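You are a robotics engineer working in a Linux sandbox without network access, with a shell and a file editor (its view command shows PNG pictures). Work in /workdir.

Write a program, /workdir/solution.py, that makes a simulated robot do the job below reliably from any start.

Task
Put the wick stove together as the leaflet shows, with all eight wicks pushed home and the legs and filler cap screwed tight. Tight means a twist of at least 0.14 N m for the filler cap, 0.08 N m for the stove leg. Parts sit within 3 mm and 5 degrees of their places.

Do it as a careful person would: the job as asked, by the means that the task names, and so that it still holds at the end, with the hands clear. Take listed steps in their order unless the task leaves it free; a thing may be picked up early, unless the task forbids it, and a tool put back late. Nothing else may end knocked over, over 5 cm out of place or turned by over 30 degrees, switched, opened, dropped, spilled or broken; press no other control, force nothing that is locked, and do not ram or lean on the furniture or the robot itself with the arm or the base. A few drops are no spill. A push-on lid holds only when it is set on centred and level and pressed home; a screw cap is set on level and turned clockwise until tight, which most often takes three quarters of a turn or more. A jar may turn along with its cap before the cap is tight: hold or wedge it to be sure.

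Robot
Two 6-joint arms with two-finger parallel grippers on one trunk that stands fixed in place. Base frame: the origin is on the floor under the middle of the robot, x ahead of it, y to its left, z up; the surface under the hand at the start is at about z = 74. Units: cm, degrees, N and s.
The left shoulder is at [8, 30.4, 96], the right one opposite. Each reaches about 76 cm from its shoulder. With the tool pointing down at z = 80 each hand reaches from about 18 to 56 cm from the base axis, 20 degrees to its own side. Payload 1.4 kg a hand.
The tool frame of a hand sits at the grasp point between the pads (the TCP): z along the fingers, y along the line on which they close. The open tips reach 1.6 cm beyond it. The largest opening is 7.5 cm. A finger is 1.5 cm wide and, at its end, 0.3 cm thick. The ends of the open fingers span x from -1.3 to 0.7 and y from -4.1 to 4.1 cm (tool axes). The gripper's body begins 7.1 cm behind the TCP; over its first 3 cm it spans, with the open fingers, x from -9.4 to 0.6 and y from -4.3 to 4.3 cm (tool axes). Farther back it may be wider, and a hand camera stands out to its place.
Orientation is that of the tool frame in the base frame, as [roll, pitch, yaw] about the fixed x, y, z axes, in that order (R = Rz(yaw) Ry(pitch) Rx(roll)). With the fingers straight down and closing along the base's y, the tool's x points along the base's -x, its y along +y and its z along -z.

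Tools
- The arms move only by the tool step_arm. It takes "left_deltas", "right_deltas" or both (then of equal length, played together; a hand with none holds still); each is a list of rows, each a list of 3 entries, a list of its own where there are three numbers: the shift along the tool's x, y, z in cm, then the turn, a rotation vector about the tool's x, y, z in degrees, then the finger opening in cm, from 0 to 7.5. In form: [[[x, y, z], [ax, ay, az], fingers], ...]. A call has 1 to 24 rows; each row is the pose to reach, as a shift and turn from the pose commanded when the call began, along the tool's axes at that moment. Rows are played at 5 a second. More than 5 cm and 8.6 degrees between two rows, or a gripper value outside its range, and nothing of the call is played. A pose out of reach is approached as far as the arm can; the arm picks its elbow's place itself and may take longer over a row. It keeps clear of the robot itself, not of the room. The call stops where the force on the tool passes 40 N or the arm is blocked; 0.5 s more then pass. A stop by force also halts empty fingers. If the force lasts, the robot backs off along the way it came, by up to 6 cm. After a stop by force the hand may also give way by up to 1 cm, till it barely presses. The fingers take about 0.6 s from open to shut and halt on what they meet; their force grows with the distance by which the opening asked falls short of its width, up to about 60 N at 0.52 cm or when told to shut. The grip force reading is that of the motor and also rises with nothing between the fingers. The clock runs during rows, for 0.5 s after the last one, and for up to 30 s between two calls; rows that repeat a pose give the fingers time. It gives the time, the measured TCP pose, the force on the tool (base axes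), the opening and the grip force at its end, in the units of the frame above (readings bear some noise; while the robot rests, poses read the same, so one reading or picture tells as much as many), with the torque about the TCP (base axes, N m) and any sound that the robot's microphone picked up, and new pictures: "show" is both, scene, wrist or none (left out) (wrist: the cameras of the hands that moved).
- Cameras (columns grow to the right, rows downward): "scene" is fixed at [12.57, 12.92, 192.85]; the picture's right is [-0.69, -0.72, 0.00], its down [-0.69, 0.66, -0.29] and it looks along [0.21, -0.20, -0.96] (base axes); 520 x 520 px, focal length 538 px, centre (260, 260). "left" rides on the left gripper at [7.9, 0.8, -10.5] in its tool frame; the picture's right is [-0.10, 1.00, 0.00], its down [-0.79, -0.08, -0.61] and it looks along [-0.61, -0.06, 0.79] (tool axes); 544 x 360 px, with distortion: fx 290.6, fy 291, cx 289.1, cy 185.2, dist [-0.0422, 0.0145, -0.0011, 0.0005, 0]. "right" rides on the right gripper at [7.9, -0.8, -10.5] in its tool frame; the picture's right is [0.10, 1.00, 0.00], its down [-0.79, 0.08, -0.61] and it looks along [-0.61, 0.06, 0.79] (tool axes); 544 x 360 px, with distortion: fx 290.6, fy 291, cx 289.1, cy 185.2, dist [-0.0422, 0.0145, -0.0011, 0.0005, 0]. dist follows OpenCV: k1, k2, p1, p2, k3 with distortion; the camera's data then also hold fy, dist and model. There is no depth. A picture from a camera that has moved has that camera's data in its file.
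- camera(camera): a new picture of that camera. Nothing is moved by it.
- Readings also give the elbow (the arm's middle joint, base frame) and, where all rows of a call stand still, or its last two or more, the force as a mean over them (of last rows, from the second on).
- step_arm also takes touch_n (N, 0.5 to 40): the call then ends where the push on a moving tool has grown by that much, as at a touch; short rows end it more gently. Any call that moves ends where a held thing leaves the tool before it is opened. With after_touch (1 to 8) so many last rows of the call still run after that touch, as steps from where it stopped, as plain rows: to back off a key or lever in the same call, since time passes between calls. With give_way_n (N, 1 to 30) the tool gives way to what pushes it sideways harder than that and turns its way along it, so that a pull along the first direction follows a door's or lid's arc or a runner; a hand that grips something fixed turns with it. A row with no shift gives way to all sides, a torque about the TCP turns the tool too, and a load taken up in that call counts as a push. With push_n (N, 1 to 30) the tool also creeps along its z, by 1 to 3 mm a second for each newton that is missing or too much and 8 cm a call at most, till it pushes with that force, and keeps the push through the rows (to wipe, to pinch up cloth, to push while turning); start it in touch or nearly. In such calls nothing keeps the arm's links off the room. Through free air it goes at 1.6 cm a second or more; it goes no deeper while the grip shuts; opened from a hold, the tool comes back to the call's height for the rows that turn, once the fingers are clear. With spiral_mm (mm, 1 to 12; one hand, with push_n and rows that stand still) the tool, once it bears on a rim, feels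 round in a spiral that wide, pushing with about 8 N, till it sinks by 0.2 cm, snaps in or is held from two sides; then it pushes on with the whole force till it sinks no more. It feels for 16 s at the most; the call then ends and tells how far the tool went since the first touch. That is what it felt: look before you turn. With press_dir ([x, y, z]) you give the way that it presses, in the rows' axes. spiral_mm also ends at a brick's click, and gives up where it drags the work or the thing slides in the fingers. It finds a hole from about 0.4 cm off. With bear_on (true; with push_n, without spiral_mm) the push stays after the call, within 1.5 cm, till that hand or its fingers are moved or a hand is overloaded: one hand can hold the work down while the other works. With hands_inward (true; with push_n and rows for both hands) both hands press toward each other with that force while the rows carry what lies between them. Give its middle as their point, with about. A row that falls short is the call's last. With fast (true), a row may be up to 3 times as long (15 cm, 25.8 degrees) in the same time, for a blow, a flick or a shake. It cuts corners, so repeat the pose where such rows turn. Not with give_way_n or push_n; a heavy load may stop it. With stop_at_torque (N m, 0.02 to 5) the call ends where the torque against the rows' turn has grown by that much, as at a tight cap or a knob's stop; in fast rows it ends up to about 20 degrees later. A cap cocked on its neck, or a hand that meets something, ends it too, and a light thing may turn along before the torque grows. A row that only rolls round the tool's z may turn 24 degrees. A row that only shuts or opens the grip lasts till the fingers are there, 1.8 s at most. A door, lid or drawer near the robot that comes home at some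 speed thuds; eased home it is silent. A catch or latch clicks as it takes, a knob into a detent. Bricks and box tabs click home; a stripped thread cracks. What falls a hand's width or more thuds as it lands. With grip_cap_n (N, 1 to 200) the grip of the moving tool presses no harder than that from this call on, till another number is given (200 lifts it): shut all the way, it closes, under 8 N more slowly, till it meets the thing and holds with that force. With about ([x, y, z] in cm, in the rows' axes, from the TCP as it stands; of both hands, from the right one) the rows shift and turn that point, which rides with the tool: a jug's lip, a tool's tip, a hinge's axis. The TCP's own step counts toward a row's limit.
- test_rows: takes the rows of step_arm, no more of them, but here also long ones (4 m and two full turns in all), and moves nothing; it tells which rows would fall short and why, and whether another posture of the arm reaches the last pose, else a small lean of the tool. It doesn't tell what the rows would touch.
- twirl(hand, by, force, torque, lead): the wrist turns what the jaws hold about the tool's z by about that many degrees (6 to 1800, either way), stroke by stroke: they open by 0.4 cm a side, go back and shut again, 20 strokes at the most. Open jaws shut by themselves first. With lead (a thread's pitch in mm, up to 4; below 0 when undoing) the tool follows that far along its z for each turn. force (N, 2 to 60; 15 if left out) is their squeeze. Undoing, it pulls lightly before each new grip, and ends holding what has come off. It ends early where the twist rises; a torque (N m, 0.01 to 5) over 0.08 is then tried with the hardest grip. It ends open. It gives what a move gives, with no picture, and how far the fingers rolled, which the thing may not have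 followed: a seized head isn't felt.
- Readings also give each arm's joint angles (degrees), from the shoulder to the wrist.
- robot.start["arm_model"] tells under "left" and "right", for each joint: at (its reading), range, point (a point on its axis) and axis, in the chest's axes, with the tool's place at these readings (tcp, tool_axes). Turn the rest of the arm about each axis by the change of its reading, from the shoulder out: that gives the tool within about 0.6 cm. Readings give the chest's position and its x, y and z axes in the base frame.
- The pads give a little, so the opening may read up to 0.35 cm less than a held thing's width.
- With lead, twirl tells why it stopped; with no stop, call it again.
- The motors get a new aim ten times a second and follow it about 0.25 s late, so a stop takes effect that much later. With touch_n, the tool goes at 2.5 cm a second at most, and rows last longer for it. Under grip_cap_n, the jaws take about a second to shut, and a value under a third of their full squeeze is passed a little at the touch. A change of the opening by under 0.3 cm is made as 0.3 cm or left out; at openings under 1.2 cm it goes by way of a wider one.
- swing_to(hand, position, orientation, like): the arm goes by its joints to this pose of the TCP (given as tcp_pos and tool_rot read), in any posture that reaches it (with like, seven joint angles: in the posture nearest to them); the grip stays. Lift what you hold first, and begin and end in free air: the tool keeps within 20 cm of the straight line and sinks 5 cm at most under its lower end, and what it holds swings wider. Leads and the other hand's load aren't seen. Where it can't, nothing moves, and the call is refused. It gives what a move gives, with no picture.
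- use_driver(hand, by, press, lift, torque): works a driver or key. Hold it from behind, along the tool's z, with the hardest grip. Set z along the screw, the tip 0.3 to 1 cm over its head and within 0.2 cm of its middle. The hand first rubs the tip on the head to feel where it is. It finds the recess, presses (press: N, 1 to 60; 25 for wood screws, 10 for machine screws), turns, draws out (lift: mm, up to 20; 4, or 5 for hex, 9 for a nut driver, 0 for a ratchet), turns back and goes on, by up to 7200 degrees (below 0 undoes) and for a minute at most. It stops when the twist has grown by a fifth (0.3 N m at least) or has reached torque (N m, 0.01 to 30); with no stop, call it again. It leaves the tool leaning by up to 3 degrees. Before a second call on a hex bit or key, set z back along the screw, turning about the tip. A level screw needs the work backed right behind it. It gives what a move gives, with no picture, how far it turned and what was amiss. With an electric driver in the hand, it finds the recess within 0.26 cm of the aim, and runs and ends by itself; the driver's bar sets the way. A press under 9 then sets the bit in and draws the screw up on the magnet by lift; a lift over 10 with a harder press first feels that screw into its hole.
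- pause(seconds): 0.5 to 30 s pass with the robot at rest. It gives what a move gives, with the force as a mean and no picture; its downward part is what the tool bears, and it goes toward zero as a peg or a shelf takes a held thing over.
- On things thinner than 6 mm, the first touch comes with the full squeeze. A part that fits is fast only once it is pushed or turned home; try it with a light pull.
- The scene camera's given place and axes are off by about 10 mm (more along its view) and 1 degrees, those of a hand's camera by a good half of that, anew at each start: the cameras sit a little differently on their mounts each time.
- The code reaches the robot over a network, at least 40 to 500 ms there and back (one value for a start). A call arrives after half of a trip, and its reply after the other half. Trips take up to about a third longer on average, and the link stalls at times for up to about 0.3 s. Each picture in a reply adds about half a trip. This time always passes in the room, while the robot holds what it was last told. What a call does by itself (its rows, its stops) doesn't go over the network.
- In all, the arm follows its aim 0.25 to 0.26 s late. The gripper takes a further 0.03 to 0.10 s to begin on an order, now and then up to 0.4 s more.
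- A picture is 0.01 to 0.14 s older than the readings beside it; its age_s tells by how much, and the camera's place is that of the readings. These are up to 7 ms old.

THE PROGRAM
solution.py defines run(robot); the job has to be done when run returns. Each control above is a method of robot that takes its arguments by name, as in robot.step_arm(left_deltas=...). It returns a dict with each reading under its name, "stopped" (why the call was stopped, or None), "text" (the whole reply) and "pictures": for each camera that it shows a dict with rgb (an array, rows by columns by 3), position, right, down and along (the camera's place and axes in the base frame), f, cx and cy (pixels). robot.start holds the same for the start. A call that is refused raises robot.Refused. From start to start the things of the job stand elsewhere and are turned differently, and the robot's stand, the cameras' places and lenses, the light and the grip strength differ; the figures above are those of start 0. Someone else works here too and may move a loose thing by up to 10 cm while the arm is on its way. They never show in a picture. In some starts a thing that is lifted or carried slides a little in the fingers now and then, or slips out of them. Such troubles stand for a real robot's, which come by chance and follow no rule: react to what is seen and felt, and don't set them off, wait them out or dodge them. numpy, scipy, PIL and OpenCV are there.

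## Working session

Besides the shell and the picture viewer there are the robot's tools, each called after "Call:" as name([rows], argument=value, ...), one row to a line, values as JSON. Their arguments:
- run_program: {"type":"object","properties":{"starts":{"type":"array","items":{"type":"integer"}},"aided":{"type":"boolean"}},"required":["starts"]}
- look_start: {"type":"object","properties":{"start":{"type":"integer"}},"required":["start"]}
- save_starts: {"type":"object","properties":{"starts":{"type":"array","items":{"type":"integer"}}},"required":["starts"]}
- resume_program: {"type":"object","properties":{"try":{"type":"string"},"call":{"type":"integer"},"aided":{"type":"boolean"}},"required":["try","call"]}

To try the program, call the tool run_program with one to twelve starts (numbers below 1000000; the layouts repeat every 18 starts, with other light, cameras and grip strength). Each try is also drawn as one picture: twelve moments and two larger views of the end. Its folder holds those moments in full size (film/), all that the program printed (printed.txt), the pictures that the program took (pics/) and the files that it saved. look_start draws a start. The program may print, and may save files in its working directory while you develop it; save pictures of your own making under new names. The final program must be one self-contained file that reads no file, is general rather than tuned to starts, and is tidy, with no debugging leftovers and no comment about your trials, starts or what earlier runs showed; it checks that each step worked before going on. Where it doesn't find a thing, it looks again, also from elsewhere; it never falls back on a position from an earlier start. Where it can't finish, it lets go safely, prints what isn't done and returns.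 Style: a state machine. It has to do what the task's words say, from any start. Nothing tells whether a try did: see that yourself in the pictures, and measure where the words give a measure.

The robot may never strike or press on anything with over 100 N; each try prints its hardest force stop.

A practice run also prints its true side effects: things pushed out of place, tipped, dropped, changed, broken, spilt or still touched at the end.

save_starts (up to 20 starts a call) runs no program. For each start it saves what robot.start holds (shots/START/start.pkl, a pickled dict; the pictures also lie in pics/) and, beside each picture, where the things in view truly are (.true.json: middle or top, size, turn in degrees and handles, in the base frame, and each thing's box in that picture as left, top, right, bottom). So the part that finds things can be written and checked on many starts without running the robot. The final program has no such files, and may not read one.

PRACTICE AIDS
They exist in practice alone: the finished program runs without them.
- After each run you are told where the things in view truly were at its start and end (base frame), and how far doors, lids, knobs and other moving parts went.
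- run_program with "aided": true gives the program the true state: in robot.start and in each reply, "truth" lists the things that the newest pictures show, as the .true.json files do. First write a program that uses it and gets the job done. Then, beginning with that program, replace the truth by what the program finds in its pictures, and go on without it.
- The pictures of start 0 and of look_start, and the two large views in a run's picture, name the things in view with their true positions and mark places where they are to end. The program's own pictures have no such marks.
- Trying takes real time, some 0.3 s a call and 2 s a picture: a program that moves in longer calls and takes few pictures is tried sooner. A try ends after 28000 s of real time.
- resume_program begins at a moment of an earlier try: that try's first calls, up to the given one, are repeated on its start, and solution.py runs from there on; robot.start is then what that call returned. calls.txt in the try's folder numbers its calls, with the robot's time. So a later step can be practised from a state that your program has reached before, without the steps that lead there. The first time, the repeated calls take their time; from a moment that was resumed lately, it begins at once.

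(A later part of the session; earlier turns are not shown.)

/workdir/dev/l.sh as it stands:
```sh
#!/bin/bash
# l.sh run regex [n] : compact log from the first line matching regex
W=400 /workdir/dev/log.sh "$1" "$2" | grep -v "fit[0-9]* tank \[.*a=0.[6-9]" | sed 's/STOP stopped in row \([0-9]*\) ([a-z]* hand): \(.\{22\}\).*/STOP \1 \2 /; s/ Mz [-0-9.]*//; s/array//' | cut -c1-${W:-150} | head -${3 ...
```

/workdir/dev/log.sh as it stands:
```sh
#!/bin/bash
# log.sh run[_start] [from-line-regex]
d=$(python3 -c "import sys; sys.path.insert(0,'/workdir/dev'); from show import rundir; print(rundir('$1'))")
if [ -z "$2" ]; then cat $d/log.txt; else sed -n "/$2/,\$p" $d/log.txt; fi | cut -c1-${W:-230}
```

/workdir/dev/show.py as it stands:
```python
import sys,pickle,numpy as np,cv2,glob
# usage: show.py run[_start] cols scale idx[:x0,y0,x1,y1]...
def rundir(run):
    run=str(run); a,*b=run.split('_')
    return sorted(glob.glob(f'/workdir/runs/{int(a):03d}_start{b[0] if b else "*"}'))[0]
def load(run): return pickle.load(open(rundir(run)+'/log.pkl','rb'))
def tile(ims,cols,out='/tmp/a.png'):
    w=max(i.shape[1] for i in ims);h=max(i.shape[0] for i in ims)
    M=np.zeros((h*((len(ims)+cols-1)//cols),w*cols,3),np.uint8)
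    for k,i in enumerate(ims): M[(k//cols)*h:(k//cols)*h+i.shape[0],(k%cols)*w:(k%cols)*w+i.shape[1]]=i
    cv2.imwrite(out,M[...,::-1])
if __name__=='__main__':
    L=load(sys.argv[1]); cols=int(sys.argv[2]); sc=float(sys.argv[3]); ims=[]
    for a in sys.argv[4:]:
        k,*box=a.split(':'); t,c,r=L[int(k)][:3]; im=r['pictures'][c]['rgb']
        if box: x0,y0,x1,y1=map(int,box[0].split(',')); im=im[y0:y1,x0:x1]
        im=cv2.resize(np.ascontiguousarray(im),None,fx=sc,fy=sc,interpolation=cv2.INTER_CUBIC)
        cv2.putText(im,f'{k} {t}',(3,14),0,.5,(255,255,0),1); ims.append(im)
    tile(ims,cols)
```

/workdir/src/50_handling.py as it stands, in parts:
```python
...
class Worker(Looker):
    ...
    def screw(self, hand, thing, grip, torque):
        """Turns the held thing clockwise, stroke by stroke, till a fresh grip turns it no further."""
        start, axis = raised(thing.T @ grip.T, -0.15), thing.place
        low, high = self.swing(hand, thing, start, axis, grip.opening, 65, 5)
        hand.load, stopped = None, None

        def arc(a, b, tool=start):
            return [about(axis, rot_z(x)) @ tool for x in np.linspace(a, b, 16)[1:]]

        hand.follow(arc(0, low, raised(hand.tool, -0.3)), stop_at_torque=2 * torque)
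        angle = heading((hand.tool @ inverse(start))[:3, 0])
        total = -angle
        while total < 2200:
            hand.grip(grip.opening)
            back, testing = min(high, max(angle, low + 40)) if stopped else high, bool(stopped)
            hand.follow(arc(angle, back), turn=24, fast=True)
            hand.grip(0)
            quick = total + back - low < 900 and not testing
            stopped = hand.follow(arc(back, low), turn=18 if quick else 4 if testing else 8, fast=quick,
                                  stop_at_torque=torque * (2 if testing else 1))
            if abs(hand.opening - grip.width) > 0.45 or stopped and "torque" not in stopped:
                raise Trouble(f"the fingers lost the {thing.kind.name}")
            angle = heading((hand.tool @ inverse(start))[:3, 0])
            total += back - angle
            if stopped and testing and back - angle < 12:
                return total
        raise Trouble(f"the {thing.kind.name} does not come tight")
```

```bash
cd /workdir; dev/sum.sh 022; W=120 dev/l.sh 22_1 "-- fetch leg" 48 | grep -v "^#.* r "
```

```text
=== 0
#56 95s 
#101 106s casing(54,-41) r30 I[0.04 0.03 0.79] T0.,-0.1,-0.1,0
#211 208s leg(25,38) l30 spiral !leg does not go in@261 1107d I[0.25 -0.22 0.59]
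#558 599s leg(25,26) l20 !leg does not come tight@973 61d I[0.16 0.13 0.61]
#1017 738s leg(25,32) l10 !leg does not come tight@1708 66d I[0.15 0.16 0.97]
#1080 102s top(43,28) l10 !top ring has missed its seat@1797 I[0.15 -0.25 0.48] T0.1,0.01,-0.32,0
#1113 60s pan(32,-45) r40 I[0.04 -0.07 0.61] T-23.09,-31.39,-18.96,0
end t 1908 !no hand can bring pan rest to its place@1908 !no hand can bring pan rest to its place@1908 !no hand can bring pan rest to its place@1908 !no hand can bring pan rest to its place@1908 !no hand can bring pan rest to its place@1908 !no hand can bring pan rest to its place@1908 !no hand can bring pan rest to its place@1908 real 2942 s
=== 1
#56 83s 
#102 99s casing(62,-37) r50 I[0.21 -0.13 1.65] T0.,0.,-0.1,0
end t 452 leg(39,38) l40 spiral !leg is not seen in fingers@244 !leg has missed its seat@282 !leg has missed its seat@320 !leg has missed its seat@352 !leg has missed its seat@387 !leg has missed its seat@419 !leg has missed its seat@452 real 793 s
=== 5
#57 89s 
#106 109s casing(57,-23) r60 I[0.16 -0.08 1.73] T0.01,0.1,-0.1,0
end t 411 leg(33,43) l20 spiral !leg does not go in@289 !leg is not seen in fingers@326 !leg is not seen in fingers@342 !leg is not seen in fingers@371 !left arm was held up@376 !left hand has no free way@384 !left hand has no free way@411 real 707 s
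=== 6
#56 96s 
#102 113s casing(62,-34) r50 I[0.17 -0.12 1.78] T0.01,0.1,-0.1,0
end t 384 leg(35,40) l30 spiral !leg does not go in@287 !leg is not seen in fingers@300 !leg is not seen in fingers@310 !leg is not seen in fingers@321 !leg is not seen in fingers@357 !leg is not seen in fingers@373 !leg is not seen in fingers@384 real 680 s
-- fetch leg 
   PLAN leg [38.98 38.45 75.  ] 1s left 40 1.55 3.9 
#103 t187 l 12x 21.5cm 77d > 36.94,38.86,90.80 F -3,-2,-1 o 2.81  
   fit56 leg [104] a=0.71 n=106 d=-0.25,0.38,-0.06 r=-0.0,-0.0,-0.0
#105 t190 l 6x 4.3cm 0d > 36.63,39.29,86.52 F 0,-1,1 o 2.81  
#106 t191 l 1x 0.0cm 0d > 36.62,39.30,86.51 F -1,-1,3 o 1.49  
#107 t192 l 4x 4.5cm 0d > 36.47,39.39,90.83 F -0,-1,-2 o 1.49  
-- carry leg 
#110 t203 l 15x 35.0cm 40d > 55.62,10.14,94.30 F -5,2,-1 o 1.49  
-- insert leg 
   fit59 leg [113, 115] a=0.52 n=176 d=-1.01,-1.44,1.13 r=-4.4,4.1,-0.0
   fit60 leg [113, 115] a=0.78 n=199 d=0.16,-0.12,0.09 r=-0.7,0.5,-0.0
   OFF [0.23 1.29 0.94]
#116 t213 l 3x 1.3cm 1d > 55.28,10.17,92.90 F 2,-0,0 o 1.46  
#117 t215 l 6x 0.0cm 0d > 55.31,10.19,92.76 F 3,-1,1 o 1.46  
#118 t217 l 6x 0.3cm 1d > 55.53,10.26,92.92 F 4,-2,1 o 1.46  
   fit63 leg [120, 122] a=0.74 n=188 d=0.23,0.04,-0.12 r=0.3,-0.1,-0.0
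   OFF [ 0.2  -0.29  1.07]
#123 t222 l 6x 0.2cm 1d > 55.72,10.33,93.37 F -3,0,-2 o 1.46  
#124 t224 l 5x 1.7cm 0d touch_=16 > 56.04,10.11,92.45 F 2,-1,7 o 1.46  
#125 t241 l 2x 0.0cm 0d push_n=10 spiral=4 > 56.07,10.18,92.03 F 2,-0,13 o 1.46  {'ent since the first touch': [0.03, -0
   fit66 leg [127, 129] a=0.44 n=188 d=-0.40,1.01,-0.09 r=1.1,3.0,-0.0
   fit67 leg [127, 129] a=0.40 n=194 d=-1.69,0.30,-0.45 r=0.5,0.7,-0.0
!! TROUBLE the leg is not seen in the fingers
-- recover leg 
#130 t247 l 3x 2.4cm 0d > 54.17,11.11,91.95 F -5,1,-2 o 1.46  
-- carry leg 
#132 t248 l 3x 0.6cm 9d > 54.43,11.63,92.48 F -8,4,-4 o 1.46  
#133 t251 l 7x 2.6cm 7d > 55.30,10.55,93.90 F -1,0,-0 o 1.46  
#134 t252 l 6x 0.7cm 2d > 55.86,10.54,94.31 F -1,1,-1 o 1.46  
-- insert leg 
   fit71 leg [137, 139] a=0.70 n=153 d=-0.88,0.21,0.57 r=0.2,5.4,-0.1
   OFF [1.   1.85 5.77]
#140 t259 l 4x 1.9cm 5d > 55.65,10.34,92.50 F 4,-2,1 o 1.46  
   fit74 leg [142, 144] a=0.61 n=150 d=-0.43,1.60,-0.40 r=4.2,0.3,0.0
   fit75 leg [142, 144] a=0.50 n=222 d=-1.22,0.61,0.08 r=8.6,-3.3,0.0
   OFF [ 1.3  -0.81  6.12]
#145 t265 l 3x 1.4cm 7d > 56.27,9.93,93.59 F -5,1,-2 o 1.46  
```

```bash
cd /workdir && rm -f /tmp/a.png; python3 dev/fits.py 22_1 4 1.9 150x200 60 63 66 71
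```

```text
(no output)
```

View /tmp/a.png

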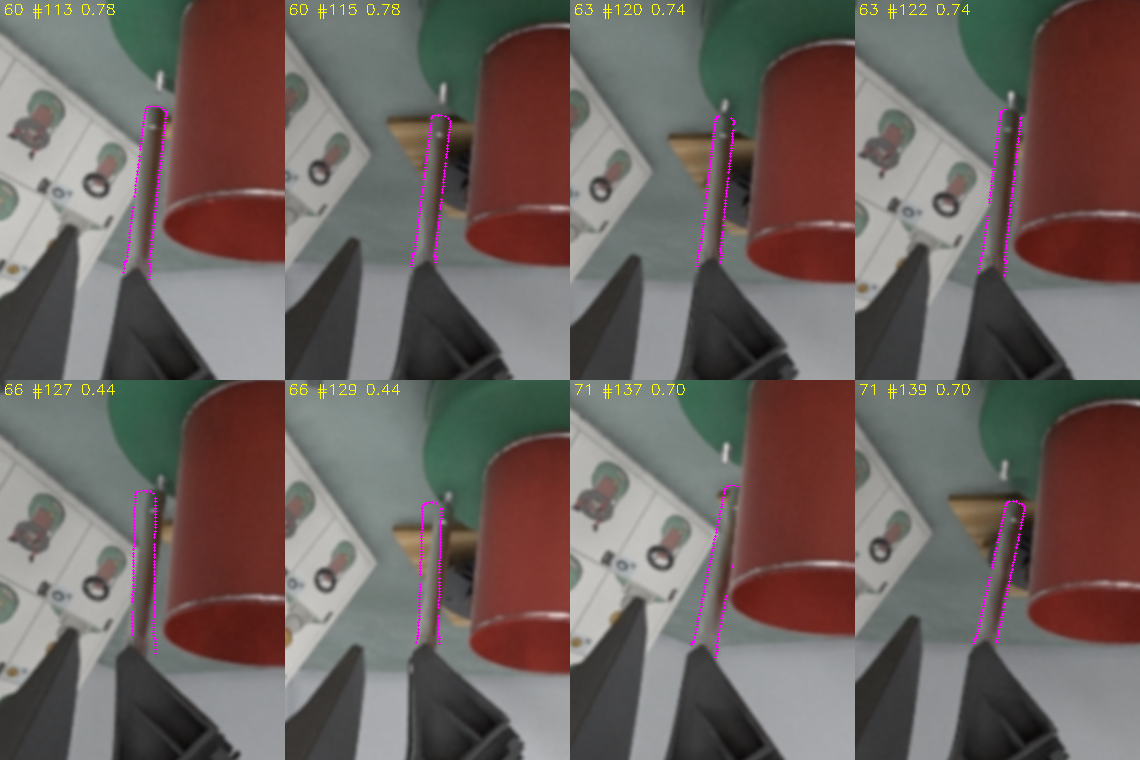

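```bash
cd /workdir && W=125 dev/l.sh 22_0 "checkpoint 211" 400 | grep -E "stop_a|TROUBLE|SCREW|^--" | sed 's/ fast=True//; s/the torque grew by.*/TQ/' | sed -n '3,42p'
```

```text
-- insert leg 
-- fasten leg 
#231 t452 l 9x 0.1cm 65d stop_a=0.3 > 37.88,-5.17,92.41 F -3,5,1 o 1.47  
#235 t460 l 8x 0.8cm 130d stop_a=0.15 > 37.87,-4.79,92.68 F -4,7,1 o 1.48  
#239 t466 l 8x 0.8cm 130d stop_a=0.15 > 37.82,-4.88,92.72 F 1,2,0 o 1.48  
#243 t474 l 8x 0.8cm 130d stop_a=0.15 > 37.80,-4.99,92.68 F -3,6,1 o 1.48  
#247 t481 l 8x 0.8cm 130d stop_a=0.15 > 37.79,-4.93,92.81 F 9,-6,6 o 1.48  
#251 t488 l 8x 0.8cm 130d stop_a=0.15 > 37.79,-4.98,92.75 F -3,4,-0 o 1.47  
#255 t495 l 8x 0.8cm 130d stop_a=0.15 > 37.79,-4.93,92.64 F -3,6,0 o 1.47  
#259 t505 l 19x 0.8cm 130d fast=False stop_a=0.15 > 37.80,-5.04,92.64 F -5,6,0 o 1.47  
#263 t515 l 19x 0.8cm 130d fast=False stop_a=0.15 > 37.70,-4.93,92.75 F 3,-2,2 o 1.48 STOP 18 TQ
#267 t523 l 12x 0.3cm 40d fast=False stop_a=0.3 > 37.59,-4.94,92.65 F 1,0,0 o 1.46 STOP 6 TQ
#271 t529 l 12x 0.3cm 40d fast=False stop_a=0.3 > 37.52,-4.81,92.59 F 6,-4,4 o 1.46 STOP 6 TQ
#275 t536 l 12x 0.3cm 40d fast=False stop_a=0.3 > 37.59,-4.99,92.69 F 3,-3,2 o 1.46 STOP 6 TQ
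#279 t543 l 12x 0.3cm 40d fast=False stop_a=0.3 > 37.53,-4.92,92.66 F 4,-2,2 o 1.46 STOP 6 TQ
#283 t549 l 12x 0.3cm 40d fast=False stop_a=0.3 > 37.53,-4.73,92.56 F 2,-1,2 o 1.46 STOP 6 TQ
#287 t556 l 12x 0.3cm 40d fast=False stop_a=0.3 > 37.51,-4.82,92.57 F 1,0,-0 o 1.46 STOP 6 TQ
#291 t562 l 12x 0.3cm 40d fast=False stop_a=0.3 > 37.56,-4.91,92.66 F 3,-1,3 o 1.46 STOP 6 TQ
#295 t569 l 12x 0.3cm 40d fast=False stop_a=0.3 > 37.50,-4.88,92.62 F 4,-2,3 o 1.46 STOP 6 TQ
#299 t576 l 12x 0.3cm 40d fast=False stop_a=0.3 > 37.53,-4.91,92.63 F 3,-3,3 o 1.46 STOP 6 TQ
#303 t582 l 12x 0.3cm 40d fast=False stop_a=0.3 > 37.50,-4.88,92.60 F 5,-3,3 o 1.46 STOP 6 TQ
#307 t589 l 12x 0.3cm 40d fast=False stop_a=0.3 > 37.53,-5.06,92.77 F -2,4,-0 o 1.46 STOP 6 TQ
#311 t597 l 12x 0.3cm 40d fast=False stop_a=0.3 > 37.54,-5.08,92.71 F -3,4,0 o 1.45 STOP 6 TQ
#315 t604 l 12x 0.3cm 40d fast=False stop_a=0.3 > 37.46,-4.85,92.59 F 1,0,-0 o 1.46 STOP 6 TQ
#319 t610 l 12x 0.3cm 40d fast=False stop_a=0.3 > 37.47,-4.91,92.63 F 6,-3,3 o 1.46 STOP 6 TQ
#323 t618 l 12x 0.3cm 40d fast=False stop_a=0.3 > 37.46,-4.90,92.63 F 0,1,-1 o 1.46 STOP 6 TQ
#327 t624 l 12x 0.3cm 40d fast=False stop_a=0.3 > 37.46,-4.86,92.61 F 3,-3,2 o 1.46 STOP 6 TQ
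#331 t631 l 12x 0.3cm 40d fast=False stop_a=0.3 > 37.46,-4.93,92.65 F 4,-2,3 o 1.46 STOP 6 TQ
#335 t638 l 12x 0.3cm 40d fast=False stop_a=0.3 > 37.46,-4.90,92.61 F 2,-2,4 o 1.46 STOP 6 TQ
#339 t644 l 12x 0.3cm 40d fast=False stop_a=0.3 > 37.47,-4.97,92.64 F 3,-2,2 o 1.46 STOP 6 TQ
#343 t652 l 12x 0.3cm 40d fast=False stop_a=0.3 > 37.51,-4.97,92.68 F 2,-3,2 o 1.46 STOP 6 TQ
#347 t658 l 12x 0.3cm 40d fast=False stop_a=0.3 > 37.46,-4.86,92.63 F 3,-2,2 o 1.46 STOP 6 TQ
#351 t665 l 12x 0.3cm 40d fast=False stop_a=0.3 > 37.44,-4.86,92.60 F 5,-4,4 o 1.46 STOP 6 TQ
#355 t672 l 12x 0.3cm 40d fast=False stop_a=0.3 > 37.44,-4.92,92.65 F 4,-4,3 o 1.46 STOP 6 TQ
#359 t679 l 12x 0.3cm 40d fast=False stop_a=0.3 > 37.46,-4.86,92.59 F 0,1,-0 o 1.46 STOP 7 TQ
#363 t685 l 12x 0.3cm 40d fast=False stop_a=0.3 > 37.44,-4.90,92.62 F 4,-4,2 o 1.46 STOP 6 TQ
#367 t692 l 12x 0.3cm 40d fast=False stop_a=0.3 > 37.48,-4.88,92.63 F -1,1,0 o 1.46 STOP 6 TQ
#371 t699 l 12x 0.3cm 40d fast=False stop_a=0.3 > 37.48,-5.04,92.65 F 0,1,0 o 1.45 STOP 6 TQ
#375 t706 l 12x 0.3cm 40d fast=False stop_a=0.3 > 37.46,-4.83,92.60 F 5,-3,2 o 1.46 STOP 7 TQ
#379 t712 l 12x 0.3cm 40d fast=False stop_a=0.3 > 37.44,-4.94,92.64 F -3,3,1 o 1.46 STOP 6 TQ
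```

```bash
cd /workdir && W=125 dev/l.sh 22_0 "-- fetch top" 110 | grep -vE "^#.* 6x 0\.[0-9]cm|^#.* 1x" | head -76
```

```text
-- fetch top ring 
   PLAN top ring [42.98 28.38 76.31] 1s left 10 4.37 5.9 
#1018 t1754 l 14x 26.7cm 54d > 51.25,27.58,80.92 F -1,-0,1 o 5.76  
   fit121 top ring [1019] a=0.71 n=184 d=-0.04,-0.15,-0.38 r=-0.4,0.7,0.1
#1020 t1757 l 5x 3.6cm 1d > 51.30,27.44,77.43 F -0,1,1 o 5.76  
#1022 t1760 l 3x 2.9cm 0d > 51.56,27.47,79.95 F -0,0,-5 o 4.43  
-- carry top ring 
#1023 t1765 r 16x 46.1cm 96d > 21.52,-51.17,102.18 F -2,2,-2 o 7.5  
#1024 t1771 l 24x 27.1cm 115d > 39.17,9.73,96.44 F 3,-1,-2 o 4.43  
#1028 t1780 r 15x 44.6cm 87d > 30.89,-8.14,108.58 F -0,-0,0 o 7.5  
-- insert top ring 
#1031 t1784 r 7x 11.1cm 38d > 38.37,-16.00,105.78 F -6,1,-4 o 7.5  
   fit124 top ring [1030, 1032] a=0.67 n=493 d=0.63,0.27,0.33 r=-2.1,-0.5,1.9
   OFF [0.55 1.38 2.56]
#1033 t1788 l 3x 1.3cm 3d > 38.85,9.17,95.41 F -2,2,-3 o 4.43  
   fit127 top ring [1034, 1035] a=0.72 n=357 d=0.29,0.15,0.07 r=-0.4,-0.4,2.0
   OFF [ 0.23 -0.19  0.91]
#1036 t1791 l 2x 0.4cm 1d > 38.74,8.94,95.45 F 4,-2,-1 o 4.43  
   fit130 top ring [1037, 1038] a=0.70 n=356 d=-0.00,-0.01,-0.00 r=-0.0,0.0,-0.1
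   OFF [ 0.11 -0.11  0.54]
#1040 t1797 l 5x 1.8cm 0d touch_=16 > 38.77,8.85,94.32 F 2,1,9 o 4.42  
   fit133 top ring [1041, 1042] a=0.73 n=356 d=-0.06,-0.02,0.16 r=-1.2,-0.1,-0.4
   OFF [0.2  0.75 2.69]
!! TROUBLE the top ring has missed its seat
-- recover top ring (([-0.18, -0.22,  0.68]), 2)
#1043 t1800 l 3x 2.6cm 1d > 38.61,8.92,96.28 F 4,-3,-2 o 4.42  
-- carry top ring 
#1045 t1802 l 2x 0.8cm 2d > 38.39,9.60,96.44 F 1,-1,-5 o 4.42  
#1046 t1804 r 7x 11.6cm 37d > 30.42,-7.87,108.85 F -1,-2,-1 o 7.5  
-- insert top ring 
#1049 t1808 r 7x 11.1cm 38d > 37.90,-15.57,105.81 F -3,-1,-1 o 7.5  
#1051 t1811 r 7x 11.1cm 38d > 30.37,-7.91,108.64 F -1,0,-1 o 7.5  
   fit137 top ring [1050, 1052] a=0.66 n=481 d=-0.52,0.34,0.35 r=-1.7,-0.3,0.1
   OFF [0.73 1.43 1.71]
#1053 t1815 l 3x 1.4cm 2d > 38.86,9.21,95.42 F 0,0,-3 o 4.42  
#1058 t1823 r 7x 11.1cm 38d > 37.92,-15.63,105.76 F -5,0,-5 o 7.5  
#1060 t1826 r 7x 11.1cm 38d > 30.40,-8.04,108.77 F 2,2,2 o 7.5  
   fit139 top ring [1059] a=0.90 n=239 d=-0.37,0.22,0.18 r=-0.5,-0.1,-1.3
   OFF [ 0.25 -0.16  1.73]
#1062 t1828 l 2x 0.3cm 2d > 38.73,9.40,95.21 F 4,-3,-2 o 4.42  
#1065 t1831 r 7x 11.1cm 38d > 37.85,-15.63,105.88 F -2,0,-1 o 7.5  
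#1067 t1834 r 7x 11.1cm 38d > 30.54,-7.90,108.80 F 0,1,-0 o 7.5  
   fit141 top ring [1066] a=0.89 n=233 d=-0.36,0.32,0.13 r=-0.7,-0.1,-1.2
   OFF [ 0.18 -0.15  0.34]
#1070 t1839 l 5x 1.8cm 0d touch_=16 > 38.81,9.11,93.71 F 4,-2,-0 o 4.42  
#1073 t1843 r 7x 11.1cm 38d > 37.77,-15.68,105.80 F 1,0,1 o 7.5  
   fit144 top ring [1071, 1074] a=0.80 n=346 d=-0.06,-0.04,0.05 r=0.1,0.1,-0.7
   OFF [ 0.13 -0.22  0.35]
-- release top ring (([-0.01,  0.1 , -0.22]), 0)
#1077 t1848 l 3x 3.5cm 0d > 39.08,8.97,97.32 F -2,2,-3 o 5.82  
-- inspect top ring 
   fit148 top ring [1079, 1080] a=0.85 n=422 d=0.15,0.02,-0.03 r=-0.0,0.4,-0.3
   INSPECT [ 0.15 -0.25  0.48]
   TRUE (([ 0.1 ,  0.01, -0.32]), 0)
== checkpoint 1080 5 done real 2800s
-- fetch pan rest 
   PLAN pan rest [ 32.21 -45.28  74.02] 0s right 40 0.85 8.5 
#1081 t1857 r 24x 37.5cm 168d > 32.51,-41.98,79.91 F -3,0,1 o 2.49  
#1082 t1858 r 3x 2.4cm 11d > 31.08,-43.89,79.09 F 0,0,1 o 2.49  
   fit149 pan rest [1085] a=0.51 n=76 d=-0.07,-0.14,-0.10 r=-0.4,0.1,-3.0
#1086 t1865 r 5x 3.0cm 3d > 31.16,-44.91,76.60 F -0,0,1 o 2.49  
#1088 t1868 r 4x 3.0cm 0d > 31.05,-45.07,79.51 F 1,0,-2 o 0.82  
-- carry pan rest 
#1089 t1872 l 15x 46.3cm 21d > 22.59,51.61,101.84 F 1,2,2 o 5.82  
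#1090 t1878 r 24x 46.6cm 122d > 49.73,-6.60,97.82 F -9,-4,-5 o 0.82  
#1091 t1880 r 7x 14.7cm 38d > 47.01,7.89,97.68 F 0,-0,0 o 0.82  
#1092 t1884 l 13x 39.4cm 81d > 31.99,13.75,104.74 F 1,-0,1 o 7.5  
-- insert pan rest 
   fit150 top ring [1093] a=0.89 n=111 d=0.44,-0.20,-0.18 r=-0.3,0.6,-0.7
   fit151 top ring [1094] a=0.89 n=239 d=0.52,-0.11,0.21 r=-0.3,-0.1,-0.4
   fit152 pan rest [1093, 1094] a=0.71 n=78 d=-0.10,-0.12,0.16 r=0.6,0.0,0.8
   OFF [0.65 1.36 1.45]
#1095 t1887 r 3x 1.7cm 2d > 47.59,7.80,95.97 F 1,2,1 o 0.82  
   fit153 top ring [1098] a=0.87 n=101 d=0.40,-0.18,-0.10 r=-0.4,0.5,-0.7
   fit154 top ring [1099] a=0.88 n=217 d=0.53,-0.12,0.20 r=-0.3,-0.1,-0.4
   fit155 pan rest [1098, 1099] a=0.78 n=64 d=-0.06,-0.03,0.00 r=-0.0,1.5,-0.2
```

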